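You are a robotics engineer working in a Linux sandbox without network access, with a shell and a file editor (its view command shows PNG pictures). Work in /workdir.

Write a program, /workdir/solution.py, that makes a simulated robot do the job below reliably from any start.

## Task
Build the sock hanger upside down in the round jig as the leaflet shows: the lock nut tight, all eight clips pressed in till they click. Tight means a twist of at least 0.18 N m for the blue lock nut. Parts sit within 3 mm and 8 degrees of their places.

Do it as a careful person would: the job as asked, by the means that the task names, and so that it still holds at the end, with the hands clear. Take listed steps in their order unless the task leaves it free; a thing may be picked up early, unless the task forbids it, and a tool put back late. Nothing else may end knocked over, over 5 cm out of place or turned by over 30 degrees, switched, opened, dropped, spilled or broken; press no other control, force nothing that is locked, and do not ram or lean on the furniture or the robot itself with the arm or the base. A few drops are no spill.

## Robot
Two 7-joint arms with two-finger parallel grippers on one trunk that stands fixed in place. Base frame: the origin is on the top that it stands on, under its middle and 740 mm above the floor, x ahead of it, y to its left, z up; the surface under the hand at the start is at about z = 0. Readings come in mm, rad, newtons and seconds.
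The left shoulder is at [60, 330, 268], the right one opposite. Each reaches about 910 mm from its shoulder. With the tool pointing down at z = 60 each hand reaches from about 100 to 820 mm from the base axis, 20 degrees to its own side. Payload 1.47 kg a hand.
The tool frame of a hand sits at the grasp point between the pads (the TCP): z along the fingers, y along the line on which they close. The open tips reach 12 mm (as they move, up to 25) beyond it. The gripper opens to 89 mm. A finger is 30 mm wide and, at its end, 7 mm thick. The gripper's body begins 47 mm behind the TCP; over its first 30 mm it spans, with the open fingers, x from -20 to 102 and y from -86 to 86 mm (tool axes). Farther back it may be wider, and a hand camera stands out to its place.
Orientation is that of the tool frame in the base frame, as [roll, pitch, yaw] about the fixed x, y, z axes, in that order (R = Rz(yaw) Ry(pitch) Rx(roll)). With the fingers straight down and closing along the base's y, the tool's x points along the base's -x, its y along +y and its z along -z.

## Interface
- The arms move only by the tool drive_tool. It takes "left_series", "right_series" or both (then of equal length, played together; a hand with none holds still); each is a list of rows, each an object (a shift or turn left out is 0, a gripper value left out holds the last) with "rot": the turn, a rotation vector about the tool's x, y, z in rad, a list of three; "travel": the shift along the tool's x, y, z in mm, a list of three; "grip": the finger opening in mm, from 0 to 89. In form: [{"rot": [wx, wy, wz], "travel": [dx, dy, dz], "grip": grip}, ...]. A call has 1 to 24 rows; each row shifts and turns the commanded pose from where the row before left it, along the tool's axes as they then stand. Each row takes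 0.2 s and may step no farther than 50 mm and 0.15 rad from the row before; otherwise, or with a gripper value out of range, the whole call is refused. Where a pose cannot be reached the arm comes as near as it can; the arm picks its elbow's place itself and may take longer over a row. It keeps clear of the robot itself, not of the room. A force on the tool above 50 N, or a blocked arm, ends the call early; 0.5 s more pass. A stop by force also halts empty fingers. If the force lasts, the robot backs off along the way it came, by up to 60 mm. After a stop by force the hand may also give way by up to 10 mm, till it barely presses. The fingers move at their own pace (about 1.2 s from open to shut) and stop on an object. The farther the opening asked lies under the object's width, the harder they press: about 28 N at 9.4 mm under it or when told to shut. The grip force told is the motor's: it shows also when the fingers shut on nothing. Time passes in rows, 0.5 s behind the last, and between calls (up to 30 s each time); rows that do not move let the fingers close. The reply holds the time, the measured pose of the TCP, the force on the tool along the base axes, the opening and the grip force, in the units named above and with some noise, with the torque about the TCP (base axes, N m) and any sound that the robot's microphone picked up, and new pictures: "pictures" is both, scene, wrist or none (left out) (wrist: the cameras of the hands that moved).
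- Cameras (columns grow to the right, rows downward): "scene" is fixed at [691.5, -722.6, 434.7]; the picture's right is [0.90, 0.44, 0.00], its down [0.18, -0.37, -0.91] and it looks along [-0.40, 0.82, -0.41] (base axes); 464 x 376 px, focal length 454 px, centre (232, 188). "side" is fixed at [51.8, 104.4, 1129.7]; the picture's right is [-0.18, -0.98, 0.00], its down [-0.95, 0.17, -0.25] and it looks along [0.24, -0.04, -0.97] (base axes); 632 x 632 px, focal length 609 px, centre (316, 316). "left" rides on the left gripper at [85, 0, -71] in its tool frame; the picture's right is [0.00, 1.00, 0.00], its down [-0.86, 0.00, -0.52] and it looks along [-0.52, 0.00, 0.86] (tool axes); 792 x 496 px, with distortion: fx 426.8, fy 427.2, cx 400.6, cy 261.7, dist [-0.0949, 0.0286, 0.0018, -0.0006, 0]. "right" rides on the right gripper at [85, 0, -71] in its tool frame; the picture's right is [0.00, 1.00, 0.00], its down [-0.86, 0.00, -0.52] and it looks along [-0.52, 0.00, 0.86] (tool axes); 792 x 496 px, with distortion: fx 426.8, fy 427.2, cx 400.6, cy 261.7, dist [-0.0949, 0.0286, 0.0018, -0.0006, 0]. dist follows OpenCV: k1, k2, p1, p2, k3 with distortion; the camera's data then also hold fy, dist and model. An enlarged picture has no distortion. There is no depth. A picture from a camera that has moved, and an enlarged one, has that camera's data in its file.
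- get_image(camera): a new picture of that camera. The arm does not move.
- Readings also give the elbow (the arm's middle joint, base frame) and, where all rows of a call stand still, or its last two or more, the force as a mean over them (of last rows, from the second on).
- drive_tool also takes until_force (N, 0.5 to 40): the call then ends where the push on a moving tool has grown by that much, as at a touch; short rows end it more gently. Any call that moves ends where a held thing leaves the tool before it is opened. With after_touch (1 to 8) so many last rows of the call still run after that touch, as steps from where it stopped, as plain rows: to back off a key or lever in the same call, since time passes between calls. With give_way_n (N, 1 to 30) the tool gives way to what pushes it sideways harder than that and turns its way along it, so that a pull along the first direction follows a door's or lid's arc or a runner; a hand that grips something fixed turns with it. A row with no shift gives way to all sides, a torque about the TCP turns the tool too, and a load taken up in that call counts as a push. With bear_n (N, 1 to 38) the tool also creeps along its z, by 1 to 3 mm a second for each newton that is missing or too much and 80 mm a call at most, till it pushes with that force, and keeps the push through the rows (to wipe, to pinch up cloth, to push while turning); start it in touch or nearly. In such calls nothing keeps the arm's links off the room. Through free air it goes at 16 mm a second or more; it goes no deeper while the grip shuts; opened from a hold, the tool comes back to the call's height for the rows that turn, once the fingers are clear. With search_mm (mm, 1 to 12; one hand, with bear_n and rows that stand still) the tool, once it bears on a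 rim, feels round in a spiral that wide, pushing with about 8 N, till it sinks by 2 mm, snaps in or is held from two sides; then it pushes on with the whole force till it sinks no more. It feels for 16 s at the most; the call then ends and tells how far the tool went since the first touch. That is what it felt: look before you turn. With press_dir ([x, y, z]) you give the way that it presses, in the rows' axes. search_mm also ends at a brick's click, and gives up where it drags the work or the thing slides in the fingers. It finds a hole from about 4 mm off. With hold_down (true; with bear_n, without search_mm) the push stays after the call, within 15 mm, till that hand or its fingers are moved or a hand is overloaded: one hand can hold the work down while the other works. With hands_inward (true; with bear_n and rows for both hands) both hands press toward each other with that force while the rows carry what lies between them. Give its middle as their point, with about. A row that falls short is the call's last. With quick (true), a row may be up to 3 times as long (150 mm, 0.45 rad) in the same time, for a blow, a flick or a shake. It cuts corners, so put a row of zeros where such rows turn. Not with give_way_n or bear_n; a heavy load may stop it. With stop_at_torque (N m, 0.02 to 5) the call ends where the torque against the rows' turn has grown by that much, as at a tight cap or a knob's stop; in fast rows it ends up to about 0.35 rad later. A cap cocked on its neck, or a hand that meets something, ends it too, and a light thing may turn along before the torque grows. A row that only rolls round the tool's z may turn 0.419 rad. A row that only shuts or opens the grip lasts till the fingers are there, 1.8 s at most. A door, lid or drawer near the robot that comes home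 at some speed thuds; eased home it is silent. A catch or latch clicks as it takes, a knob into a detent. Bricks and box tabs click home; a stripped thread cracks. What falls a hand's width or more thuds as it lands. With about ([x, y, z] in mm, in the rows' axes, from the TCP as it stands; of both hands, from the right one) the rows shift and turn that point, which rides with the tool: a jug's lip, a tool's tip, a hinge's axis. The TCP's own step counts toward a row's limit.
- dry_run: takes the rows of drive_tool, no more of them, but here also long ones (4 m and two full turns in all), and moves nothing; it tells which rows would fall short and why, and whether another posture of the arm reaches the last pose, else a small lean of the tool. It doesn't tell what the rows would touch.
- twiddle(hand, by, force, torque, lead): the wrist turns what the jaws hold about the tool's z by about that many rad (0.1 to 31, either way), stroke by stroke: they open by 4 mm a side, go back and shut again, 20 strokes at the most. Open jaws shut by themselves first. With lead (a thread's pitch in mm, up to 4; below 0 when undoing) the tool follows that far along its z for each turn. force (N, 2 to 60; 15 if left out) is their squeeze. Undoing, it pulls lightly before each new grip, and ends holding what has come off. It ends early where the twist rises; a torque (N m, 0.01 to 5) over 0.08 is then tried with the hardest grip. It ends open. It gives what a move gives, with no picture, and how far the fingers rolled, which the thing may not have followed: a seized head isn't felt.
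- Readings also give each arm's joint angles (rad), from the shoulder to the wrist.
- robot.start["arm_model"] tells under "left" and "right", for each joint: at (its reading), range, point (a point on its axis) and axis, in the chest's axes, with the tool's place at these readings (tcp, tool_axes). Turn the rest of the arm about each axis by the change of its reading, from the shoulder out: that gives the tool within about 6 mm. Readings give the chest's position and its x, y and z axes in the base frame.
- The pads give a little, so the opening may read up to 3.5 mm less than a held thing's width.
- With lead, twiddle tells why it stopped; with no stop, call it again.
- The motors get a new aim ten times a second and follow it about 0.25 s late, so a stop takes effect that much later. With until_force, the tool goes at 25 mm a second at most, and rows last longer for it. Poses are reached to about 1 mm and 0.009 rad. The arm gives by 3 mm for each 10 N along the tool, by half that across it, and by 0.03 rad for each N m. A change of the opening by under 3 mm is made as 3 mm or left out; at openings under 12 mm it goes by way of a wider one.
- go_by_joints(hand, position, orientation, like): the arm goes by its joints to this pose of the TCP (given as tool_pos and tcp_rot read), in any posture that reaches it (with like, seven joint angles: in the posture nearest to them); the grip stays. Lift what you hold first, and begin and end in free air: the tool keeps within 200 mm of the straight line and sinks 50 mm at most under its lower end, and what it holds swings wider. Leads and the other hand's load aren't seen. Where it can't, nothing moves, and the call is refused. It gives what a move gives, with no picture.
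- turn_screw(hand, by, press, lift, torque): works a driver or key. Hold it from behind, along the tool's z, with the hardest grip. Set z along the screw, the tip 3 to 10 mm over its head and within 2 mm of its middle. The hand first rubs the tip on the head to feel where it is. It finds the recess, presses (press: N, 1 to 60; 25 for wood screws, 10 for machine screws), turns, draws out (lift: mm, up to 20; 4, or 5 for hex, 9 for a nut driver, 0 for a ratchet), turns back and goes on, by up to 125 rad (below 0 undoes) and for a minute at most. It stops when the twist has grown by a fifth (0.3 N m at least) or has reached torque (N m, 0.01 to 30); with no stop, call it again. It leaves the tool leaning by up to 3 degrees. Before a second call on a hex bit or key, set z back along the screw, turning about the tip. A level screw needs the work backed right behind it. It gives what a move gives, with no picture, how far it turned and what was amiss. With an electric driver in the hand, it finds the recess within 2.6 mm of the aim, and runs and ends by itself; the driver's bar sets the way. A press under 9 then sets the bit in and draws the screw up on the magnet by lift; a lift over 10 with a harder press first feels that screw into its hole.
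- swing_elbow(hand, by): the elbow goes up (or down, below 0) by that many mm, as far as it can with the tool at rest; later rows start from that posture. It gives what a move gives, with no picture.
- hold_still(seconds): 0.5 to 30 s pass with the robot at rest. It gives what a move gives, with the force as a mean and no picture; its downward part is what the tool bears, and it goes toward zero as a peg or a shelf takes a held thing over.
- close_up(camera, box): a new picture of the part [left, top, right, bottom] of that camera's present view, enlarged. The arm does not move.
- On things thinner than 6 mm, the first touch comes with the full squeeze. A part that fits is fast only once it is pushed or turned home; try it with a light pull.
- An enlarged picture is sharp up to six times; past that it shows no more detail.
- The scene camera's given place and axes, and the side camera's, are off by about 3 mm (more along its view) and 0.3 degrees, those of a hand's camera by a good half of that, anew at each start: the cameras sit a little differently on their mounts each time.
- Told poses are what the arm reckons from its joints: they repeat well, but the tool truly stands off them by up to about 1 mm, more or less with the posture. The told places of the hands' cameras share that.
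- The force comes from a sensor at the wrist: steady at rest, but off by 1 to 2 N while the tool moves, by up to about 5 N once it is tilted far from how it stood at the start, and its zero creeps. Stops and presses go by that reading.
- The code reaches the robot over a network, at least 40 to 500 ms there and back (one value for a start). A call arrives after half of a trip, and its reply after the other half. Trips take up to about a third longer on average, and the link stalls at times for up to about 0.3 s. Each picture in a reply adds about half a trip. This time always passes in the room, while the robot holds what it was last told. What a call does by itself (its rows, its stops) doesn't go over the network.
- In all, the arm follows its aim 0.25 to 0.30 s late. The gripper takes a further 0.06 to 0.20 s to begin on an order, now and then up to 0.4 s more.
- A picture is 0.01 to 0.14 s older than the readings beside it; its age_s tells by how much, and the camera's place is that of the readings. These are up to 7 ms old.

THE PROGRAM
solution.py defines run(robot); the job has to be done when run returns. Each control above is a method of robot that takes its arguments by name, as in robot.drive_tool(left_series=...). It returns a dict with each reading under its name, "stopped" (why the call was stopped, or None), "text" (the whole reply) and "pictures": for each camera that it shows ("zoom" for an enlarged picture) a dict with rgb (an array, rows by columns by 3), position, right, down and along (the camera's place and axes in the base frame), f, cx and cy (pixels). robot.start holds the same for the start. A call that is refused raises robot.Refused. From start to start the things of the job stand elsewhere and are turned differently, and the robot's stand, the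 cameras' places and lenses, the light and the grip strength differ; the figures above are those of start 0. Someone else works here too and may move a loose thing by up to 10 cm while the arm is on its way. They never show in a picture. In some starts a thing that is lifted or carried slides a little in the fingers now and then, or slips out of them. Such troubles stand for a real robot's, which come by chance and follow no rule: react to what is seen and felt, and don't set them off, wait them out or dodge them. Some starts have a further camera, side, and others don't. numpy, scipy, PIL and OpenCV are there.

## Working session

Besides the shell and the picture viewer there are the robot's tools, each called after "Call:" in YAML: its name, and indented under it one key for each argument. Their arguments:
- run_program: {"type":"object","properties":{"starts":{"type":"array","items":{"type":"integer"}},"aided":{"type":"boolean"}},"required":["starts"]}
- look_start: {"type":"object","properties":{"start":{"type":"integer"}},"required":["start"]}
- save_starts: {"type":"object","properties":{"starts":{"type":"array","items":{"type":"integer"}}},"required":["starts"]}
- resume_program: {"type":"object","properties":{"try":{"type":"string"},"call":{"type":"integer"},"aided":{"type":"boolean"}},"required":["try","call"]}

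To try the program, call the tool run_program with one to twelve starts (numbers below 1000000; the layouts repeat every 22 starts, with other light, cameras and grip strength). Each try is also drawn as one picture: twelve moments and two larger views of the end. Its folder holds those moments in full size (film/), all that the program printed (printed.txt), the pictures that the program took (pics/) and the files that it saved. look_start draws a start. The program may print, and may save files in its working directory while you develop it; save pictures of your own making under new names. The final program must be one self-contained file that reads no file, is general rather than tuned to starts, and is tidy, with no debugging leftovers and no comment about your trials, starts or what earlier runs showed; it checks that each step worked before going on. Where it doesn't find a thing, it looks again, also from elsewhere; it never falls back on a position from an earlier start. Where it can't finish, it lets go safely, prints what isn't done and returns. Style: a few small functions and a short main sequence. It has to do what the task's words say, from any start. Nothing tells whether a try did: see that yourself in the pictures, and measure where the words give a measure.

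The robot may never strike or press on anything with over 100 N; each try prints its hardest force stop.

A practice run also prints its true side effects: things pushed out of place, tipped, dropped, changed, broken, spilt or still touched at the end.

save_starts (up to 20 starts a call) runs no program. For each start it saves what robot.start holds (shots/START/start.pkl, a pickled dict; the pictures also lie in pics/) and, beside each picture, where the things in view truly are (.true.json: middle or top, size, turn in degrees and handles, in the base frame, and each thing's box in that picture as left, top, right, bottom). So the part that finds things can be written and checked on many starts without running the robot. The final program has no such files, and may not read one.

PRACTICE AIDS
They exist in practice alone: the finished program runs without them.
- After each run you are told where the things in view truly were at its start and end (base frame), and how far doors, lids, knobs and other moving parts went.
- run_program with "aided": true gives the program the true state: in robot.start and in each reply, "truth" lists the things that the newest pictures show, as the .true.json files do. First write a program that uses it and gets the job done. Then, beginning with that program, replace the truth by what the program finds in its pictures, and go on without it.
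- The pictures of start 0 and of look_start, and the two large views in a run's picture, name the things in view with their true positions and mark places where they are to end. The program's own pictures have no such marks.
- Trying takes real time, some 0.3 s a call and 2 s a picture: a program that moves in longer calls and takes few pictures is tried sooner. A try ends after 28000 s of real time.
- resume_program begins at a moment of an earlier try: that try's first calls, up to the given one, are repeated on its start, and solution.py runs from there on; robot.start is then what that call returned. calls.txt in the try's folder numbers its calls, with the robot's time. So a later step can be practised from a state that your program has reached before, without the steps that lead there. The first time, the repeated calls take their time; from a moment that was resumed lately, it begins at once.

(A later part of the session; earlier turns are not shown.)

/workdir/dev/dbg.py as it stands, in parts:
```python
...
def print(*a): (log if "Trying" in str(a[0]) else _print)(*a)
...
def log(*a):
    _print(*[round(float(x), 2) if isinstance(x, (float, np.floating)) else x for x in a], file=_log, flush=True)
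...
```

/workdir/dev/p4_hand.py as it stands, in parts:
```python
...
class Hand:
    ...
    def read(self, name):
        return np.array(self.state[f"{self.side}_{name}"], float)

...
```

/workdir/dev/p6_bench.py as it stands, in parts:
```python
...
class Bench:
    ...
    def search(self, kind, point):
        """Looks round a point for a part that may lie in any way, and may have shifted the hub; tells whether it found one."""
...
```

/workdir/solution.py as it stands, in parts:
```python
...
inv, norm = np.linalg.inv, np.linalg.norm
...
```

```bash
cd /workdir; for r in runs/04[4-9]_* runs/05[0-5]_*; do python3 - "$r" <<'E'
import sys,re
r=sys.argv[1]
try: L=open(r+'/log.txt').read().split('\n')
except: sys.exit()
for i,l in enumerate(L):
    if l.startswith('BUILT lock nut'):
        j=max(k for k in range(i) if L[k].startswith('height'))
        t=[x for x in L[j-4:j] if 'until_force' in x]
        nxt=next((x for x in L[i:] if x.startswith(('TROUBLE','flange'))),'')
        m=re.search(r"\] (F .*?) w",t[-1]) if t else None
        print(r[5:],L[j],m and m.group(1),l[15:40],'POP' if 'come off' in nxt else nxt[:12])
E
done
```

```text
045_start4 height 9.19 F [0.3 0.4 0.3] T [-0.09 -0.05  0.01] [-2.42 0.30 89.00 | -0.01 flange -0.58
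046_start4 height 9.23 F [0.2 0.4 0.2] T [-0.04  0.    0.01] [0.90 0.20 89.00 | 0.01 - flange -0.53
047_start12 height 8.63 F [ 0.2 -0.8 -0.3] T [ 0.11  0.07 -0.04] [-0.29 0.38 89.00 | 0.01  POP
047_start12 height 9.4 F [ 0.3 -0.7  0.2] T [ 0.13  0.1  -0.04] [1.13 -0.15 89.00 | -0.01 flange 0.15 
048_start29 height 8.39 F [ 0.1 -0.3  0.3] T [0.04 0.09 0.  ] [-0.09 0.28 89.00 | -0.01 flange 0.43 
048_start35 height 8.86 F [0.4 0.  0.5] T [-0.01  0.1   0.  ] [-0.33 -0.52 89.00 | -0.0 flange 0.26 
048_start39 height 8.44 F [-0.3  0.   0.5] T [-0.02  0.03 -0.01] [-0.47 -0.67 89.00 | 0.01 POP
048_start39 height 8.12 F [-0.1 -0.2  0.6] T [ 0.03 -0.01 -0.02] [0.20 -0.18 89.00 | -0.01 flange -0.2 
048_start53 height 8.54 F [0.4 0.4 0.6] T [-0.1  0.   0. ] [-0.76 0.43 89.00 | -0.01 flange 1.07 
049_start73 height 8.31 F [-0.3  0.3  0.3] T [-0.05 -0.06  0.  ] [-2.05 0.53 89.00 | 0.01  POP
049_start73 height 8.52 F [-0.4  0.4  0.7] T [-0.04 -0.08  0.01] [-1.82 0.73 89.00 | 0.01  POP
049_start73 height 8.26 F [-0.4  1.   0.7] T [-0.07  0.01  0.01] [-2.39 0.21 89.00 | -0.01 flange -0.19
049_start76 height 8.47 F [ 0.4 -0.1  0.4] T [0.02 0.04 0.  ] [-1.28 0.53 89.00 | -0.01 flange -0.08
049_start78 height 8.49 F [0.5 0.2 0.7] T [-0.04  0.04 -0.03] [1.37 0.51 89.00 | 0.01 0 flange -0.12
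049_start79 height 8.7 F [0.1 0.  0.8] T [ 0.    0.02 -0.01] [-0.98 -0.50 89.00 | 0.01 flange 0.44 
049_start81 height 8.37 F [0.1 0.2 0.2] T [-0.07  0.03  0.  ] [-1.49 0.03 89.00 | -0.01 flange 0.23 
049_start83 height 8.41 F [-0.5 -0.5  1.7] T [ 0.07 -0.1   0.  ] [-0.35 0.31 89.00 | 0.01  flange 0.6 7
050_start73 height 8.26 F [-0.5  0.2  0.5] T [-0.03 -0.09  0.  ] [-2.60 0.56 89.00 | -0.01 
050_start73 height 8.61 F [ 0.1 -0.3 -0.6] T [ 0.03 -0.17 -0.02] [-2.34 0.05 89.00 | 0.01  
050_start73 height 11.36 F [-1.   0.1  0. ] T [-0.01 -0.16  0.  ] [-2.78 -0.05 89.00 | 0.00 
050_start73 height 9.08 F [-0.6  0.3  0.5] T [ 0.01 -0.11  0.  ] [-3.11 -0.23 89.00 | 0.01 
050_start73 height 8.64 F [-0.7  0.3  0.8] T [-0.04 -0.11  0.01] [-2.66 -0.33 89.00 | 0.01 
050_start73 height 9.34 F [-0.3  0.7  1.2] T [-0.07 -0.02  0.  ] [-3.71 0.38 89.00 | 0.00  
050_start73 height 11.46 F [-0.2  0.5  0.4] T [-0.06 -0.09  0.  ] [-3.77 -0.04 89.00 | 0.01 
050_start73 height 9.15 F [-0.4  0.9  1.2] T [-0.03 -0.09  0.  ] [-3.65 0.05 89.00 | 0.01  
050_start73 height 9.51 F [-0.1  0.4  0.4] T [ 0.04 -0.06  0.01] [-3.53 0.17 89.00 | 0.01  
050_start73 height 9.25 F [-0.2  0.1  0.9] T [ 0.   -0.01  0.01] [-2.42 0.38 89.00 | 0.01  
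050_start73 height 10.58 F [-0.1  0.6  0. ] T [-0.08 -0.02  0.01] [-2.20 0.24 89.00 | 0.01  
050_start73 height 8.73 F [0.3 0.2 0.9] T [-0.03 -0.01  0.  ] [-2.96 -0.07 89.00 | 0.01 
050_start73 height 8.93 F [0.3 0.3 0.7] T [-0.03  0.05  0.  ] [-3.35 0.25 89.00 | 0.01  
050_start73 height 8.99 F [-0.3  0.3  1.2] T [-0.01  0.    0.  ] [-3.07 -0.59 89.00 | 0.01 
050_start73 height 8.48 F [-0.1  0.3  1. ] T [-0.01  0.05  0.01] [-3.51 -0.45 89.00 | 0.01 
050_start73 height 8.88 F [-0.1  0.4  1.6] T [0.03 0.09 0.01] [-3.55 -0.94 89.00 | 0.01 
050_start73 height 11.09 F [0.1 0.1 0.7] T [-0.01  0.03  0.  ] [-3.40 -0.42 89.00 | 0.00 
050_start73 height 9.04 F [-0.2  0.4  1.1] T [0.04 0.02 0.  ] [-3.64 0.09 89.00 | 0.00  
050_start73 height 8.93 F [0.7 0.1 1.1] T [ 0.04  0.08 -0.01] [-3.57 0.10 89.00 | 0.01  
050_start73 height 10.85 F [ 0.3  0.2 -0.2] T [ 0.   -0.04 -0.02] [-2.77 -0.32 89.00 | 0.01 
050_start73 height 8.83 F [0.3 0.3 1.1] T [-0.03  0.02 -0.02] [-3.41 -0.17 89.00 | 0.01 
050_start73 height 8.63 F [0.2 0.1 1. ] T [ 0.02  0.03 -0.02] [-3.66 -0.39 89.00 | 0.01 
050_start73 height 7.94 F [0.4 0.6 0. ] T [ 0.03  0.03 -0.02] [-3.79 0.13 89.00 | 0.01  
050_start73 height 9.06 F [0.4 0.8 1.2] T [ 0.01  0.07 -0.02] [-3.79 -0.07 89.00 | 0.00 
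050_start73 height 8.93 F [0.3 0.4 0.1] T [ 0.14  0.06 -0.01] [-3.71 0.24 89.00 | 0.01  
050_start73 height 9.02 F [ 0.5 -0.4  1.3] T [0.07 0.02 0.  ] [-3.57 0.41 89.00 | 0.01  
050_start73 height 10.96 F [ 0.3 -0.3  0.4] T [ 0.07  0.06 -0.02] [-2.93 0.46 89.00 | 0.01  
050_start73 height 9.21 F [ 0.6 -0.2  1.4] T [ 0.12  0.11 -0.02] [-3.27 0.17 89.00 | 0.01  
050_start73 height 8.82 F [ 1.  -0.5  0.8] T [ 0.1   0.09 -0.02] [-3.50 0.23 89.00 | 0.00  
050_start73 height 11.25 F [ 1.  -0.4  0.2] T [ 0.08  0.16 -0.01] [-2.67 -0.12 89.00 | 0.01 
050_start73 height 9.23 F [ 0.7 -0.6  1.2] T [ 0.11  0.11 -0.02] [-3.07 0.24 89.00 | 0.01  
050_start73 height 8.5 F [ 0.7 -0.5  1. ] T [ 0.09  0.14 -0.02] [-2.34 -0.56 89.00 | 0.01 
050_start73 height 11.58 F [ 1.  -0.3  0.6] T [ 0.04  0.16 -0.01] [-2.33 -0.27 89.00 | 0.01 
050_start73 height 8.56 F [ 0.7 -0.8  1.1] T [ 0.09  0.06 -0.01] [-2.58 -0.50 89.00 | 0.01 
050_start73 height 8.3 F [ 0.1 -0.5  0. ] T [ 0.06  0.24 -0.03] [-3.76 -0.04 89.00 | 0.00 
050_start73 height 11.53 F [ 1.2 -0.4  0.9] T [ 0.07  0.17 -0.01] [-3.21 -0.41 89.00 | 0.00 
050_start73 height 9.31 F [ 0.7 -0.2  1.6] T [ 0.11  0.12 -0.01] [-3.61 -0.37 89.00 | 0.01 
050_start73 height 9.43 F [0.8 0.1 1.1] T [0.08 0.12 0.  ] [-3.63 0.25 89.00 | 0.01  
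050_start73 height 11.08 F [ 1.3 -0.1  1.2] T [0.04 0.2  0.  ] [-2.57 0.10 89.00 | 0.01  
050_start73 height 9.02 F [ 0.9 -0.3  1.7] T [0.03 0.13 0.  ] [-2.45 -0.07 89.00 | 0.00 
050_start73 height 9.0 F [ 0.9 -0.3  1.5] T [0.08 0.14 0.01] [-2.65 0.11 89.00 | 0.00  
050_start73 height 8.44 F [ 1.  -0.2  2.1] T [0.05 0.14 0.02] [-2.26 0.26 89.00 | 0.01  
050_start73 height 10.82 F [ 1.5 -0.1  0.8] T [0.04 0.1  0.01] [-2.87 -0.26 89.00 | 0.01 
050_start73 height 8.73 F [1.4 0.  2. ] T [0.03 0.17 0.01] [-2.98 0.18 89.00 | 0.01  
050_start73 height 11.69 F [1.  0.1 1.8] T [0.01 0.15 0.02] [-2.83 0.15 89.00 | 0.01  
050_start73 height 8.98 F [0.6 0.  2.7] T [0.02 0.12 0.02] [-3.25 -0.06 89.00 | 0.01 
050_start73 height 9.19 F [1.  0.4 2.4] T [0.08 0.16 0.02] [-3.23 -0.12 89.00 | 0.01 
050_start73 height 11.53 F [ 0.7 -0.5  2.1] T [0.08 0.12 0.02] [-3.09 -0.10 89.00 | 0.01 
050_start73 height 8.72 F [1.5 0.3 1.8] T [0.05 0.07 0.02] [-3.24 0.26 89.00 | 0.01  
050_start73 height 11.2 F [ 0.4 -0.2  2.2] T [0.04 0.07 0.02] [-3.22 0.36 89.00 | 0.01  
051_start73 height 8.63 F [-0.7  0.4  0.8] T [-0.01 -0.09  0.01] [-2.59 -0.35 89.00 | 0.01 POP
051_start73 height 8.65 F [-0.6  0.9  1. ] T [-0.02 -0.09  0.  ] [-2.67 -0.67 89.00 | 0.00 POP
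051_start73 height 9.11 F [-0.5  0.4  1.3] T [-0.05 -0.06  0.  ] [-1.40 0.29 89.00 | -0.00 
051_start73 height 9.31 F [-0.7  0.8  1. ] T [-0.12 -0.04 -0.01] [-1.36 0.18 89.00 | 0.01  
051_start73 height 9.42 F [-0.6  0.   1.1] T [-0.03 -0.11  0.  ] [-0.59 0.26 89.00 | 0.01  
051_start73 height 9.16 F [-0.1  0.4  1. ] T [-0.07 -0.05  0.01] [-0.42 -0.31 89.00 | 0.01 
051_start73 height 9.16 F [0.  0.7 1.2] T [-0.01 -0.02  0.  ] [-0.82 -0.19 89.00 | 0.01 
051_start73 height 9.28 F [-0.4  0.7  1.1] T [-0.02  0.    0.01] [-1.82 0.24 89.00 | 0.00  
051_start73 height 8.71 F [0.  0.5 0.6] T [-0.04  0.05  0.  ] [-1.37 0.05 89.00 | 0.01  
051_start73 height 8.64 F [0.2 0.4 0.7] T [-0.09  0.01  0.  ] [-1.38 0.06 89.00 | 0.01  
051_start73 height 8.96 F [-0.1  0.   0.7] T [-0.03 -0.02  0.  ] [-1.26 -0.27 89.00 | 0.01 
051_start73 height 8.37 F [ 0.3 -0.1  1. ] T [-0.02  0.03  0.01] [-1.65 -0.58 89.00 | 0.01 
051_start73 height 9.12 F [0.6 0.6 1.7] T [0.04 0.09 0.  ] [-2.30 -0.69 89.00 | 0.01 
051_start73 height 9.12 F [-0.2  0.3  1.4] T [0.01 0.02 0.  ] [-2.57 -0.07 89.00 | 0.00 
051_start73 height 9.04 F [ 0.  -0.3  1.4] T [-0.02 -0.02 -0.01] [-2.46 -0.28 89.00 | 0.01 
051_start73 height 12.42 F [-0.3  0.1  0.9] T [-0.02 -0.05 -0.01] [-1.59 -0.13 89.00 | 0.01 
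051_start73 height 8.75 F [ 0.3 -0.1  1.9] T [ 0.03  0.01 -0.01] [-2.21 -0.63 89.00 | 0.00 
051_start73 height 8.85 F [0.  0.5 1.7] T [ 0.02  0.03 -0.02] [-2.70 -0.69 89.00 | 0.01 
054_start66 height 8.69 F [-0.1  0.1  1.4] T [ 0.    0.03 -0.01] [-0.33 -0.90 89.00 | 0.00 flange True 
054_start67 height 9.24 F [-0.8  0.8  0.9] T [-0.03 -0.06  0.  ] [-3.70 -0.84 89.00 | 0.01 POP
054_start67 height 8.67 F [-0.6  0.8  1.1] T [-0.11 -0.08  0.  ] [-1.91 -0.46 89.00 | 0.01 POP
054_start68 height 8.63 F [-0.1  0.3  0.2] T [-0.01  0.06  0.01] [-1.87 -0.76 89.00 | 0.01 POP
054_start69 height 8.64 F [-0.8  0.6  1.1] T [-0.08 -0.03  0.02] [-0.78 -0.60 89.00 | -0.0 flange True 
054_start71 height 8.93 F [-0.3  0.3  1.1] T [0.01 0.03 0.  ] [-0.03 -0.41 89.00 | 0.01 flange True 
054_start72 height 8.55 F [-0.4 -0.5  0.6] T [0.11 0.01 0.01] [-0.25 -0.65 89.00 | -0.0 POP
054_start72 height 8.13 F [-0.6 -0.6  0. ] T [ 0.11 -0.14  0.  ] [-0.28 0.01 89.00 | -0.01 flange True 
054_start74 height 8.49 F [-0.7 -0.5  1.1] T [ 0.06 -0.03  0.01] [-1.53 -0.54 89.00 | 0.01 flange True 
054_start77 height 8.89 F [0.1 0.  0.1] T [-0.01  0.04  0.02] [-1.32 -0.98 89.00 | 0.01 POP
054_start77 height 8.73 F [0.1 0.  0.3] T [0.01 0.   0.01] [-1.41 -0.30 89.00 | 0.01 flange True 
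055_start73 height 7.9 F [-0.6  0.1  0.2] T [-0.04 -0.08  0.  ] [-3.03 0.48 89.00 | 0.00  POP
055_start73 height 8.67 F [-0.8  0.   0.5] T [-0.03 -0.1   0.  ] [-3.02 -0.21 89.00 | -0.0 POP
055_start73 height 8.55 F [-0.6  0.1  0.9] T [ 0.01 -0.12  0.01] [-3.37 -0.14 89.00 | 0.01 POP
055_start73 height 12.22 F [-0.7  0.1 -0.1] T [-0.02 -0.12 -0.01] [-3.27 -0.07 89.00 | -0.0 POP
055_start73 height 12.29 F [-0.7  0.4 -0.4] T [ 0.02 -0.14  0.  ] [-3.26 -0.65 89.00 | 0.00 POP
055_start73 height 12.45 F [-0.8  0.6  0.1] T [-0.07 -0.11  0.01] [-2.51 0.15 89.00 | -0.01 POP
055_start73 height 8.17 F [-0.5  0.7  1.1] T [-0.08 -0.08  0.  ] [-2.82 0.21 89.00 | -0.01 POP
055_start73 height 8.67 F [-0.2  0.4  0.8] T [-0.08 -0.07  0.  ] [-2.93 0.10 89.00 | 0.01  
055_start73 height 8.67 F [-0.3  0.5  1. ] T [-0.07 -0.02  0.01] [-2.51 0.08 89.00 | 0.01  
055_start73 height 8.57 F [-0.5  0.5  0.5] T [-0.09  0.12  0.  ] [-2.70 0.03 89.00 | -0.00 
055_start73 height 8.21 F [-0.1  0.2  0.9] T [ 0.   -0.02  0.01] [-3.04 -0.10 89.00 | -0.0 
055_start73 height 8.25 F [0.1 0.4 1. ] T [-0.02  0.02  0.01] [-3.22 -0.07 89.00 | -0.0 
055_start73 height 8.61 F [0.3 0.2 1.4] T [-0.03  0.03  0.01] [-2.82 0.05 89.00 | 0.01  
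055_start73 height 12.32 F [0.  0.4 0.5] T [-0.06  0.02  0.01] [-1.53 0.13 89.00 | -0.00 
055_start73 height 9.06 F [0.2 0.1 1. ] T [-0.08  0.    0.01] [-1.68 -0.01 89.00 | 0.01 
055_start73 height 8.26 F [-0.1  0.2  1.4] T [-0.01 -0.04  0.  ] [-1.71 -0.04 89.00 | -0.0 
```

```bash
cd /workdir; cat > dev/pop2.py <<'E'
import numpy as np, cv2
def truth(r, tag):
    T = r.get("truth", [])
    T = T if isinstance(T, list) else sum(T.values(), [])
    print(tag, r["time_s"], r["left_tool_pos"], r["left_ft_force"], [l for l in r["text"].split("\n") if l.startswith(("heard", "stopped"))] and (r["stopped"] or "")[:20])
    print("    ", " ".join("%s%s t%s" % (t["name"].split()[0][:2], str(t["centre"]).replace(" ", ""), t["tilt"]) for t in T if "clip" not in t["name"] and ("arm" in t["name"] or "hub" in t["name"] or "hook" in t["name"])))
def run(robot):
    d = lambda rows, **k: robot.drive_tool(left_series=rows, **k)
    PLAN(robot, d)
E
cat > /tmp/plan.py <<'E'
def PLAN(robot, d):
    truth(d([{"travel": [0, 0, 2.43]}] * 10, until_force=4, pictures="wrist"), "touch")
    truth(d([{"grip": 35.0}], pictures="wrist"), "open")
    truth(d([{"travel": [0, 0, -4.5]}] * 10, until_force=12, pictures="wrist"), "up")
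E
cat dev/pop2.py /tmp/plan.py > solution.py
```

```text
(no output)
```

Call:
resume_program:
  try: "054_start68"
  call: 314
  aided: true

```text
start 68: the program ran to its end; ended at 552 s after 3 calls; force stops 0; side effects: none; picture: runs/056_start68/film.png
truly, at the start (base frame, mm): white hanger hook middle [440.0, -180.0, 50.0], turned -126.0 degrees; grey pinned hub middle [431.0, -286.0, 9.0], turned -91.0 degrees; long teal arm middle [205.0, 314.0, 8.0], turned -129.0 degrees; short orange arm middle [164.0, 453.0, 8.0], turned -95.0 degrees; long teal arm middle [188.0, 161.0, 8.0], turned -63.0 degrees; short orange arm middle [293.0, 470.0, 8.0], turned -86.0 degrees; long teal arm middle [291.0, 294.0, 8.0], turned -97.0 degrees; short orange arm middle [447.0, 444.0, 8.0], turned -95.0 degrees; long teal arm middle [377.0, 239.0, 8.0], turned -85.0 degrees; short orange arm middle [494.0, 386.0, 8.0], turned -106.0 degrees; yellow swivel clip middle [262.0, -173.0, 31.0], turned -95.0 degrees; yellow swivel clip middle [257.0, -219.0, 31.0], turned -95.0 degrees; yellow swivel clip middle [253.0, -265.0, 31.0], turned -95.0 degrees; yellow swivel clip middle [249.0, -310.0, 31.0], turned -95.0 degrees; yellow swivel clip middle [311.0, -178.0, 31.0], turned -95.0 degrees; yellow swivel clip middle [307.0, -223.0, 31.0], turned -95.0 degrees
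truly, at the end (base frame, mm): white hanger hook middle [366.0, 48.0, 50.0], turned -90.0 degrees; grey pinned hub middle [366.0, 48.0, 71.0], turned 91.0 degrees; long teal arm middle [366.0, 124.0, 80.0], turned 90.0 degrees; short orange arm middle [325.0, 9.0, 80.0], turned -136.0 degrees; long teal arm middle [366.0, -27.0, 80.0], turned -91.0 degrees; short orange arm middle [406.0, 90.0, 80.0], turned 46.0 degrees; long teal arm middle [290.0, 49.0, 80.0], turned 179.0 degrees; short orange arm middle [353.0, 122.0, 64.0], turned 112.0 degrees; long teal arm middle [441.0, 50.0, 80.0], turned 1.0 degrees; short orange arm middle [406.0, 8.0, 80.0], turned -45.0 degrees; yellow swivel clip middle [262.0, -173.0, 31.0], turned -95.0 degrees; yellow swivel clip middle [257.0, -219.0, 31.0], turned -95.0 degrees; yellow swivel clip middle [253.0, -265.0, 31.0], turned -95.0 degrees; yellow swivel clip middle [249.0, -310.0, 31.0], turned -95.0 degrees; yellow swivel clip middle [311.0, -178.0, 31.0], turned -95.0 degrees; yellow swivel clip middle [307.0, -223.0, 31.0], turned -95.0 degrees
touch 547.0 [364.9, 49.8, 119.7] [-0.1, 0.3, 0.2] stopped in row 6 (le
     wh[366.0,48.0,50.0] t0 gr[366.0,48.0,71.0] t0 lo[366.0,124.0,80.0] t0 sh[325.0,9.0,80.0] t0 lo[366.0,-27.0,80.0] t0 sh[406.0,90.0,80.0] t0 lo[290.0,49.0,80.0] t0 sh[353.0,122.0,64.0] t176 lo[441.0,50.0,80.0] t0 sh[406.0,8.0,80.0] t0
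open 548.8 [365.8, 49.3, 119.6] [0.1, 0.5, -0.4] []
     wh[366.0,48.0,50.0] t0 gr[366.0,48.0,71.0] t0 lo[366.0,124.0,80.0] t0 sh[325.0,9.0,80.0] t0 lo[366.0,-27.0,80.0] t0 sh[406.0,90.0,80.0] t0 lo[290.0,49.0,80.0] t0 sh[353.0,122.0,64.0] t176 lo[441.0,50.0,80.0] t0 sh[406.0,8.0,80.0] t0
up 551.6 [365.6, 49.7, 165.2] [0.3, 0.3, -0.4] []
     wh[366.0,48.0,50.0] t0 gr[366.0,48.0,71.0] t0 lo[366.0,124.0,80.0] t0 sh[325.0,9.0,80.0] t0 lo[366.0,-27.0,80.0] t0 sh[406.0,90.0,80.0] t0 lo[290.0,49.0,80.0] t0 sh[353.0,122.0,64.0] t176 lo[441.0,50.0,80.0] t0 sh[406.0,8.0,80.0] t0
```

```bash
cd /workdir; sed -n '60,250p' runs/054_start68/log.txt | grep -v "fit " | cut -c1-190 | tail -95; cat dev/show.py
```

```text
ADVANCE 120 3
  . l 244.6 go_by 0 {'position': [330.0, 450.0, 280.0], 'like': [-0.4182243295792293, -0.65, 0.0, 2.4, 0.0, 1.35, -0.41822432957922917], 'orientation': [3.141592653589793, 0.0, 0.0]} [330.3 
plan orange arm [292. 470.   8.] 3 lean 0 -> 0 cpu 1.49
look v029 left 255.1 [291.6 478.3  76.7] hd 94 J [-0.8 -0.4  0.3  2.9  0.2  0.6  1. ]
  . l 260.3 drive 7 {'until_force': 4} [292.4 477.7  26.4] F [ 0.   0.4 -0.3] T [-0.06  0.01  0.  ] w 17.6 J3 0.3 
  . l 261.6 drive 1 {} [292.4 477.6  26.5] F [ 0.   0.4 -0.3] T [-0.05  0.    0.  ] w 8.0 J3 0.3 
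  . l 263.1 drive 4 {'until_force': 12} [292.4 478.   44. ] F [ 0.3  0.4 -0.3] T [-0.05  0.05  0.  ] w 8.0 J3 0.3 
look v030 left 273.7 [398.7  83.9 117.4] hd -134 J [ 0.2 -0.   0.4  2.4  0.   0.8 -1.7]
   over [0.57 0.37 8.6 ] [-0.03  0.08 -0.02]
  . l 278.8 drive 6 {'until_force': 4} [398.7  83.9  98.2] F [0.  0.6 0.4] T [-0.06  0.03  0.  ] w 8.0 J3 0.4 stopped in row 6 (left hand): TOUCH
height -0.17
  . l 282.4 drive 9 {'until_force': 12} [398.2  84.  143.2] F [ 0.1  0.3 -0.3] T [-0.04  0.01  0.  ] w 13.6 J3 0.4 
look v031 left 284.9 [398.3  83.9 143.3] hd -134 J [ 0.2 -0.1  0.4  2.4  0.   0.8 -1.7]
BUILT orange arm [13.31 -15.16 72.00 | -0.00 -0.00 -44.13]
ADVANCE 149 4
plan orange arm [446. 445.   8.] 2 lean 0 -> 0 cpu 0.95
look v032 left 298.5 [446.6 453.4  77. ] hd 85 J [-0.3  0.1  0.   2.5 -0.   0.6  1.2]
  . l 303.9 drive 8 {'until_force': 4} [447.4 453.2  26.8] F [ 0.3  0.2 -0.2] T [-0.03  0.04  0.  ] w 17.6 J3 0.0 
  . l 305.4 drive 1 {} [447.3 453.2  26.6] F [ 0.3  0.3 -0.4] T [-0.04  0.05  0.  ] w 8.0 J3 0.0 
  . l 306.9 drive 4 {'until_force': 12} [447.6 453.1  45.1] F [ 0.5 -0.1 -0.3] T [0.01 0.07 0.  ] w 8.0 J3 0.0 
look v033 left 314.2 [330.9  83.8 118. ] hd -46 J [ 0.3 -0.2  0.4  2.6  0.1  0.7 -0.1]
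   over [-0.26 -0.56  9.18] [ 0.32  0.34 -0.4 ]
  . l 319.4 drive 6 {'until_force': 4} [330.   84.   98.9] F [0.5 0.4 0.5] T [-0.01  0.1   0.  ] w 8.0 J3 0.4 stopped in row 6 (left hand): TOUCH
height 0.48
  . l 323.0 drive 9 {'until_force': 12} [330.1  84.2 143.4] F [ 0.3  0.1 -0.3] T [-0.02  0.06  0.  ] w 13.6 J3 0.4 
look v034 left 325.4 [330.2  84.1 143.3] hd -46 J [ 0.4 -0.2  0.4  2.5  0.1  0.8 -0.2]
BUILT orange arm [13.74 15.58 72.00 | 0.00 -0.01 43.74]
ADVANCE 174 5
plan orange arm [494. 386.   7.] 1 lean 0 -> 0 cpu 0.7
look v035 left 334.9 [496.  394.4  76.6] hd -106 J [-0.   0.2 -0.1  2.3  0.   0.6 -2. ]
  . l 340.3 drive 8 {'until_force': 4} [495.6 394.3  25.7] F [ 0.3  0.2 -0.3] T [-0.03  0.06  0.  ] w 17.2 J3 -0.1 
  . l 341.6 drive 1 {} [496.  394.3  27. ] F [ 0.  -0.1  1.2] T [0.   0.02 0.  ] w 8.0 J3 -0.1 
  . l 343.1 drive 4 {'until_force': 12} [495.7 394.5  44.7] F [ 0.3  0.1 -0.7] T [-0.01  0.06 -0.01] w 8.0 J3 -0.1 
look v036 left 349.4 [398.8  16.1 117.1] hd -44 J [ 0.5  0.1  0.3  2.2 -0.1  0.8  0. ]
   over [-0.   -0.06  9.14] [-0.49  0.23 -0.12]
  . l 354.4 drive 6 {'until_force': 4} [399.3  15.6  99. ] F [0.1 0.5 0. ] T [-0.06  0.04  0.  ] w 8.0 J3 0.3 stopped in row 6 (left hand): TOUCH
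height 0.63
  . l 358.5 drive 9 {'until_force': 12} [397.8  16.3 144.2] F [ 0.2  0.3 -0.1] T [-0.05  0.03  0.  ] w 13.6 J3 0.3 
look v037 left 361.0 [397.9  16.2 143.9] hd -43 J [ 0.5  0.1  0.3  2.2 -0.   0.9  0. ]
BUILT orange arm [-16.53 -14.98 72.00 | 0.01 0.00 -133.38]
ADVANCE 198 6
plan teal arm [204. 314.   7.] 4 lean 24 -> 24 cpu 0.66
look v038 left 371.7 [230.1 347.2  75.6] hd 51 J [-0.1 -0.5 -0.2  3.   0.1  1.   0.5]
  . l 376.6 drive 7 {'until_force': 4} [218.4 329.7  30.9] F [ 0.1  0.6 -0.1] T [-0.1   0.03  0.02] w 17.6 J3 -0.2 
  . l 378.1 drive 1 {} [218.3 329.9  29.8] F [ 0.2  0.3 -0.1] T [-0.05  0.05  0.  ] w 8.0 J3 -0.2 
  . l 379.6 drive 4 {'until_force': 12} [217.5 329.8  48.2] F [ 0.2  0.2 -0.2] T [-0.04  0.05 -0.01] w 8.0 J3 -0.2 
look v039 left 387.3 [364.5 102.5 121.4] hd -90 J [ 0.6  0.1  0.3  2.3 -0.3  1.1 -0.6]
   over [ 0.45 -0.16  8.85] [-0.02 -0.16  0.09]
  . l 392.8 drive 6 {'until_force': 4} [364.9 101.4 101.8] F [0.3 0.2 0.2] T [0.02 0.09 0.05] w 8.0 J3 0.3 stopped in row 6 (left hand): TOUCH
height -0.65
  . l 397.2 drive 10 {'until_force': 12} [364.9  83.3 142.9] F [ 0.3  0.3 -0.4] T [-0.02  0.04  0.01] w 14.4 J3 0.3 
look v040 left 399.6 [365.   83.4 142.7] hd -90 J [ 0.6  0.1  0.3  2.2 -0.3  1.2 -0.6]
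BUILT teal arm [18.50 0.11 71.99 | -0.00 -0.01 -0.35]
ADVANCE 222 7
plan teal arm [188. 162.   7.] 3 lean 8 -> 8 cpu 0.14
look v041 left 407.6 [186.7 163.6  78.1] hd -63 J [ 0.7 -0.6  0.3  3.   0.2  0.9 -0.3]
  . l 412.7 drive 8 {'until_force': 4} [183.8 168.8  28.4] F [ 0.3  0.3 -0.1] T [-0.05  0.07  0.01] w 18.4 J3 0.4 
  . l 414.2 drive 1 {} [184.  168.5  28.5] F [0.3 0.4 0.1] T [-0.06  0.05  0.01] w 8.0 J3 0.4 
  . l 415.8 drive 4 {'until_force': 12} [183.7 168.8  47.1] F [ 0.5  0.2 -0.1] T [-0.04  0.08  0.  ] w 8.0 J3 0.3 
look v042 left 421.7 [364.3 -17.9 119.5] hd -90 J [ 0.6  0.2  0.3  2.1 -0.2  0.9 -0.6]
   over [-0.29 -0.37  9.49] [ 0.09 -0.06  0.17]
  . l 427.1 drive 6 {'until_force': 4} [364.6 -18.6 100.3] F [ 0.4  0.3 -0.1] T [-0.06  0.09  0.  ] w 8.0 J3 0.3 stopped in row 6 (left hand): TOUCH
height 0.09
  . l 431.4 drive 10 {'until_force': 12} [365.1 -24.7 144.6] F [ 0.1  0.4 -0.6] T [-0.04  0.03  0.  ] w 14.4 J3 0.3 
look v043 left 433.9 [364.5 -23.8 144.6] hd -90 J [ 0.6  0.2  0.3  2.1 -0.2  1.  -0.6]
BUILT teal arm [-23.60 -0.40 72.01 | -0.01 0.00 179.85]
ADVANCE 246 8
plan teal arm [290. 295.   8.] 2 lean 0 -> 0 cpu 1.28
look v044 left 445.9 [290.3 295.9  76.4] hd 83 J [-0.  -0.6  0.2  3.   0.2  0.7  1.5]
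  . l 451.1 drive 7 {'until_force': 4} [290.1 295.   25.7] F [ 0.3  0.4 -0.7] T [-0.06  0.05  0.  ] w 18.4 J3 0.2 
  . l 452.4 drive 1 {} [290.2 294.9  25.8] F [ 0.4  0.4 -0.5] T [-0.05  0.06  0.  ] w 8.0 J3 0.2 
  . l 453.9 drive 4 {'until_force': 12} [289.6 295.1  43.6] F [ 0.4 -0.1 -0.6] T [ 0.02  0.09 -0.01] w 8.0 J3 0.2 
look v045 left 460.5 [289.9  49.9 117.5] hd -1 J [ 0.5 -0.2  0.4  2.6  0.1  0.7  0.8]
   over [ 0.33 -0.19  8.87] [-0.21 -0.02 -0.07]
  . l 465.8 drive 6 {'until_force': 4} [290.5  49.8  97.6] F [-0.1  0.4  0.5] T [-0.04  0.06  0.  ] w 8.0 J3 0.4 stopped in row 6 (left hand): TOUCH
height -0.83
  . l 470.1 drive 10 {'until_force': 12} [290.5  49.8 143.3] F [ 0.5  0.5 -1. ] T [-0.08  0.09 -0.01] w 14.0 J3 0.4 
look v046 left 472.5 [290.6  49.8 143.1] hd -1 J [ 0.5 -0.3  0.4  2.6  0.1  0.8  0.8]
BUILT teal arm [-1.88 20.31 72.00 | 0.00 -0.00 88.87]
ADVANCE 270 9
plan teal arm [377. 239.   7.] 1 lean 0 -> 0 cpu 0.85
look v047 left 482.4 [376.9 239.7  75.9] hd 95 J [-0.  -0.2  0.3  2.7  0.1  0.6  1.9]
  . l 487.4 drive 7 {'until_force': 4} [376.6 239.6  25.5] F [ 0.4  0.2 -0.3] T [-0.04  0.07  0.  ] w 18.0 J3 0.3 
  . l 488.9 drive 1 {} [376.4 239.5  25.4] F [ 0.   0.4 -0.3] T [-0.06  0.01 -0.01] w 8.0 J3 0.3 
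  . l 490.4 drive 4 {'until_force': 12} [376.1 239.5  43.3] F [ 0.3  0.1 -0.7] T [-0.01  0.06  0.  ] w 8.0 J3 0.3 
  . l 492.3 drive 6 {'until_force': 12} [378.8 268.5  43.1] F [ 0.2  0.2 -0.5] T [-0.02  0.04 -0.01] w 8.0 J3 0.3 
look v048 left 503.9 [439.7  49.8 117.7] hd -178 J [ 0.4  0.2  0.3  2.2 -0.1  0.8 -2.4]
   over [-0.1  -0.09  9.33] [ 0.38  0.27 -0.35]
  . l 509.3 drive 6 {'until_force': 4} [440.   49.4  97.1] F [-0.1  0.5  0.3] T [-0.04  0.03  0.01] w 8.0 J3 0.2 stopped in row 6 (left hand): TOUCH
height -1.22
  . l 513.4 drive 10 {'until_force': 12} [439.6  50.1 142.1] F [ 0.1  0.6 -0.4] T [-0.09  0.02 -0.01] w 14.0 J3 0.3 
look v049 left 515.8 [439.7  50.1 142.2] hd -179 J [ 0.4  0.1  0.3  2.2 -0.   0.9 -2.5]
BUILT teal arm [-2.02 -21.50 72.00 | 0.00 0.00 -88.89]
ADVANCE 296 10
plan lock nut [457. 277.  11.] 12 lean 0 -> 0 cpu 2.41
# show.py run cols scale names...   (overlay of logged fits)
import sys,pickle,cv2,numpy as np,os
run,cols,sc=sys.argv[1],int(sys.argv[2]),float(sys.argv[3]); ims=[]
for n in sys.argv[4:]:
    r=run
    if ':' in n: r,n=n.split(':')
    f=f'/workdir/runs/{r}/v{int(n):03d}'; im=cv2.imdecode(pickle.load(open(f+'.pkl','rb'))['rgb'],1); im=cv2.resize(im,None,fx=sc,fy=sc,interpolation=3 if sc<1 else 2)
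    if os.path.exists(f+'.fit') and not os.environ.get('RAW'):
        fh=open(f+'.fit','rb'); fits=[]
        while True:
            try: fits.append(pickle.load(fh))
            except EOFError: break
        best={}
        for x in fits:
            k=(x[0],tuple((x[1][:2,3]/25).round()))
            if k not in best or (x[3]<.4).mean()>(best[k][3]<.4).mean(): best[k]=x
        for x in best.values():
            for u,e in zip(x[2],x[3]): cv2.circle(im,tuple(np.int32(((u+.5)*sc-.5)*16)),14,(0,255,0) if e<.4 else (0,0,255),-1,16,4)
    cv2.putText(im,f'{r[-7:]} {n}',(4,14),0,.5,(255,255,255),1); ims.append(im)
while len(ims)%cols: ims.append(ims[0]*0)
cv2.imwrite('/tmp/a.png',np.vstack([np.hstack(ims[r:r+cols]) for r in range(0,len(ims),cols)]))
```

```bash
cd /workdir; RAW=1 python3 dev/show.py 054_start68 3 0.7 34 36 37 40 43 46 48 49 51
```

```text
(no output)
```

View /tmp/a.png

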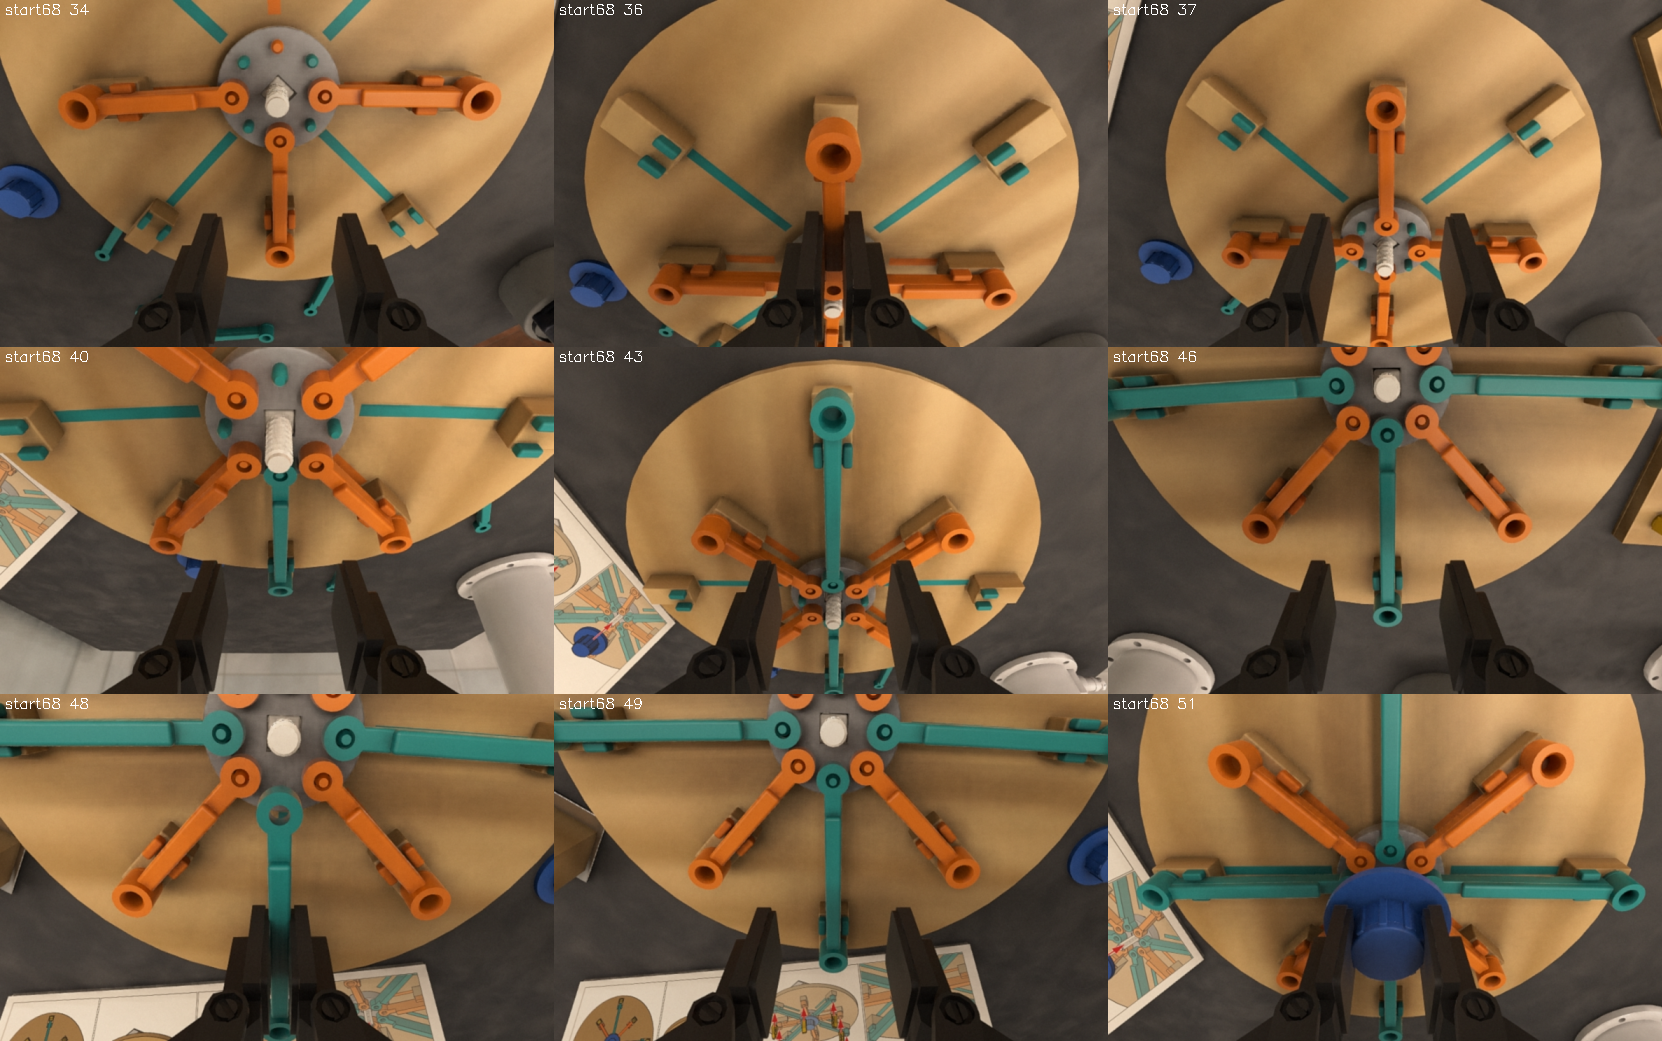

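```bash
cd /workdir; cat > /tmp/plan.py <<'E'
def PLAN(robot, d):
    truth(d([{}] * 10, pictures="wrist"), "still")
    truth(d([{"travel": [0, 0, 2]}] * 2, until_force=4, pictures="wrist"), "15.3")
    for k in range(8):
        truth(d([{"travel": [0, 0, 0.5]}] * 2, until_force=2, pictures="wrist"), 14.3 - k)
E
cat dev/pop2.py /tmp/plan.py > solution.py
```

```text
(no output)
```

Call:
resume_program:
  try: "054_start68"
  call: 314
  aided: true

```text
start 68: the program ran to its end; ended at 560 s after 10 calls; force stops 0; side effects: sh lock is still touched; picture: runs/057_start68/film.png
truly, at the start (base frame, mm): white hanger hook middle [440.0, -180.0, 50.0], turned -126.0 degrees; grey pinned hub middle [431.0, -286.0, 9.0], turned -91.0 degrees; long teal arm middle [205.0, 314.0, 8.0], turned -129.0 degrees; short orange arm middle [164.0, 453.0, 8.0], turned -95.0 degrees; long teal arm middle [188.0, 161.0, 8.0], turned -63.0 degrees; short orange arm middle [293.0, 470.0, 8.0], turned -86.0 degrees; long teal arm middle [291.0, 294.0, 8.0], turned -97.0 degrees; short orange arm middle [447.0, 444.0, 8.0], turned -95.0 degrees; long teal arm middle [377.0, 239.0, 8.0], turned -85.0 degrees; short orange arm middle [494.0, 386.0, 8.0], turned -106.0 degrees; yellow swivel clip middle [262.0, -173.0, 31.0], turned -95.0 degrees; yellow swivel clip middle [257.0, -219.0, 31.0], turned -95.0 degrees; yellow swivel clip middle [253.0, -265.0, 31.0], turned -95.0 degrees; yellow swivel clip middle [249.0, -310.0, 31.0], turned -95.0 degrees; yellow swivel clip middle [311.0, -178.0, 31.0], turned -95.0 degrees; yellow swivel clip middle [307.0, -223.0, 31.0], turned -95.0 degrees
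truly, at the end (base frame, mm): grey pinned hub middle [366.0, 48.0, 71.0], turned 91.0 degrees; long teal arm middle [366.0, 123.0, 80.0], turned 91.0 degrees; short orange arm middle [325.0, 9.0, 80.0], turned -138.0 degrees; long teal arm middle [366.0, -27.0, 80.0], turned -91.0 degrees; short orange arm middle [406.0, 89.0, 80.0], turned 47.0 degrees; long teal arm middle [291.0, 49.0, 80.0], turned 179.0 degrees; short orange arm middle [326.0, 89.0, 80.0], turned 134.0 degrees; long teal arm middle [442.0, 49.0, 80.0], turned 1.0 degrees; short orange arm middle [407.0, 8.0, 80.0], turned -44.0 degrees; yellow swivel clip middle [262.0, -173.0, 31.0], turned -95.0 degrees; yellow swivel clip middle [257.0, -219.0, 31.0], turned -95.0 degrees; yellow swivel clip middle [253.0, -265.0, 31.0], turned -95.0 degrees; yellow swivel clip middle [249.0, -310.0, 31.0], turned -95.0 degrees; yellow swivel clip middle [311.0, -178.0, 31.0], turned -95.0 degrees; yellow swivel clip middle [307.0, -223.0, 31.0], turned -95.0 degrees; yellow swivel clip middle [303.0, -269.0, 31.0], turned -95.0 degrees
 lo[365.0,-27.0,80.0] t0 sh[405.0,89.0,80.0] t0 lo[291.0,49.0,80.0] t0 sh[325.0,89.0,80.0] t0 lo[440.0,49.0,80.0] t0 sh[407.0,8.0,80.0] t0
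14.3 550.2 [365.5, 49.6, 125.4] [0.4, 0.5, -0.4] []
     wh[365.0,48.0,50.0] t0 gr[365.0,48.0,71.0] t0 lo[366.0,123.0,80.0] t0 sh[324.0,8.0,80.0] t0 lo[365.0,-27.0,80.0] t0 sh[405.0,89.0,80.0] t0 lo[291.0,49.0,80.0] t0 sh[325.0,89.0,80.0] t0 lo[440.0,49.0,80.0] t0 sh[407.0,8.0,80.0] t0
13.3 551.5 [365.5, 49.5, 124.2] [0.3, 0.3, -0.6] []
     wh[365.0,48.0,50.0] t0 gr[365.0,48.0,71.0] t0 lo[366.0,123.0,80.0] t0 sh[324.0,8.0,80.0] t0 lo[365.0,-27.0,80.0] t0 sh[405.0,89.0,80.0] t0 lo[291.0,49.0,80.0] t0 sh[325.0,89.0,80.0] t0 lo[440.0,49.0,80.0] t0 sh[407.0,8.0,80.0] t0
12.3 552.9 [365.6, 49.4, 124.3] [0.0, 0.5, -0.7] stopped in row 2 (le
     wh[365.0,48.0,50.0] t0 gr[365.0,48.0,71.0] t0 lo[366.0,123.0,80.0] t0 sh[324.0,8.0,80.0] t0 lo[365.0,-27.0,80.0] t0 sh[405.0,89.0,80.0] t0 lo[291.0,49.0,80.0] t0 sh[325.0,89.0,80.0] t0 lo[440.0,49.0,80.0] t0 sh[407.0,8.0,80.0] t0
11.3 554.1 [365.5, 49.7, 123.0] [0.3, 0.3, -0.5] []
     wh[366.0,48.0,50.0] t0 gr[366.0,48.0,71.0] t0 lo[366.0,123.0,80.0] t0 sh[324.0,8.0,80.0] t0 lo[365.0,-27.0,80.0] t0 sh[405.0,89.0,80.0] t0 lo[291.0,49.0,80.0] t0 sh[325.0,89.0,80.0] t0 lo[440.0,49.0,80.0] t0 sh[407.0,8.0,80.0] t0
10.3 555.4 [365.4, 49.6, 122.0] [0.2, 0.2, -0.6] []
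     wh[366.0,48.0,50.0] t0 gr[366.0,48.0,71.0] t0 lo[366.0,123.0,80.0] t0 sh[324.0,8.0,80.0] t0 lo[365.0,-27.0,80.0] t0 sh[405.0,89.0,80.0] t0 lo[291.0,49.0,80.0] t0 sh[325.0,89.0,80.0] t0 lo[440.0,49.0,80.0] t0 sh[407.0,8.0,80.0] t0
9.3 556.6 [365.4, 49.5, 120.9] [0.0, 0.5, -0.4] []
     wh[366.0,48.0,50.0] t0 gr[366.0,48.0,71.0] t0 lo[366.0,124.0,80.0] t0 sh[325.0,9.0,80.0] t0 lo[366.0,-27.0,80.0] t0 sh[406.0,89.0,80.0] t0 lo[291.0,49.0,80.0] t0 sh[326.0,89.0,80.0] t0 lo[442.0,49.0,80.0] t0 sh[407.0,8.0,80.0] t0
8.3 558.3 [364.9, 49.6, 119.7] [0.2, 0.4, -0.1] stopped in row 2 (le
     wh[366.0,48.0,50.0] t0 gr[366.0,48.0,71.0] t0 lo[366.0,123.0,80.0] t0 sh[325.0,9.0,80.0] t0 lo[366.0,-27.0,80.0] t0 sh[406.0,89.0,80.0] t0 lo[291.0,49.0,80.0] t0 sh[326.0,89.0,80.0] t0 lo[442.0,49.0,80.0] t0 sh[407.0,8.0,80.0] t0
7.300000000000001 559.6 [365.1, 49.4, 119.7] [-0.6, 0.7, 0.1] stopped in row 2 (le
     wh[366.0,48.0,50.0] t0 gr[366.0,48.0,71.0] t0 lo[366.0,123.0,80.0] t0 sh[325.0,9.0,80.0] t0 lo[366.0,-27.0,80.0] t0 sh[406.0,89.0,80.0] t0 lo[291.0,49.0,80.0] t0 sh[326.0,89.0,80.0] t0 lo[442.0,49.0,80.0] t0 sh[407.0,8.0,80.0] t0
```

```bash
cd /workdir; python3 - <<'E'
s=open('dev/pop2.py').read()
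s='''import numpy as np, cv2
def truth(r, tag):
    T = r.get("truth", [])
    T = T if isinstance(T, list) else sum(T.values(), [])
    arms = [np.array(t["centre"]) - (365.5, 48.5, 80) for t in T if " arm" in t["name"]]
    off = [min(np.linalg.norm(a - (r_ * np.cos(k * np.pi / 4), r_ * np.sin(k * np.pi / 4), 0)) for k, r_ in enumerate((75.3, 57.3) * 4)) for a in arms]
    print(tag, r["left_tool_pos"], r["left_ft_force"][2], "STOP" if r["stopped"] else "", len(arms), np.round(max(off), 1), max(t["tilt"] for t in T if " arm" in t["name"]), [(t["centre"][:2], t["tilt"]) for t in T if "hub" in t["name"]])
def run(robot):
    d = lambda rows, **k: robot.drive_tool(left_series=rows, **k)
    PLAN(robot, d)
'''
open('dev/pop2.py','w').write(s)
E
cat > /tmp/plan.py <<'E'
def PLAN(robot, d):
    truth(d([{"travel": [0, 0, 2.2]}] * 4, until_force=4, pictures="wrist"), "10.5")
    truth(d([{"travel": [0, 0, 2.43]}] * 5, until_force=4, pictures="wrist"), "touch")
    truth(d([{"travel": [0, 0, 2.43]}] * 5, until_force=4, pictures="wrist"), "touch")
E
cat dev/pop2.py /tmp/plan.py > solution.py
```

```text
(no output)
```

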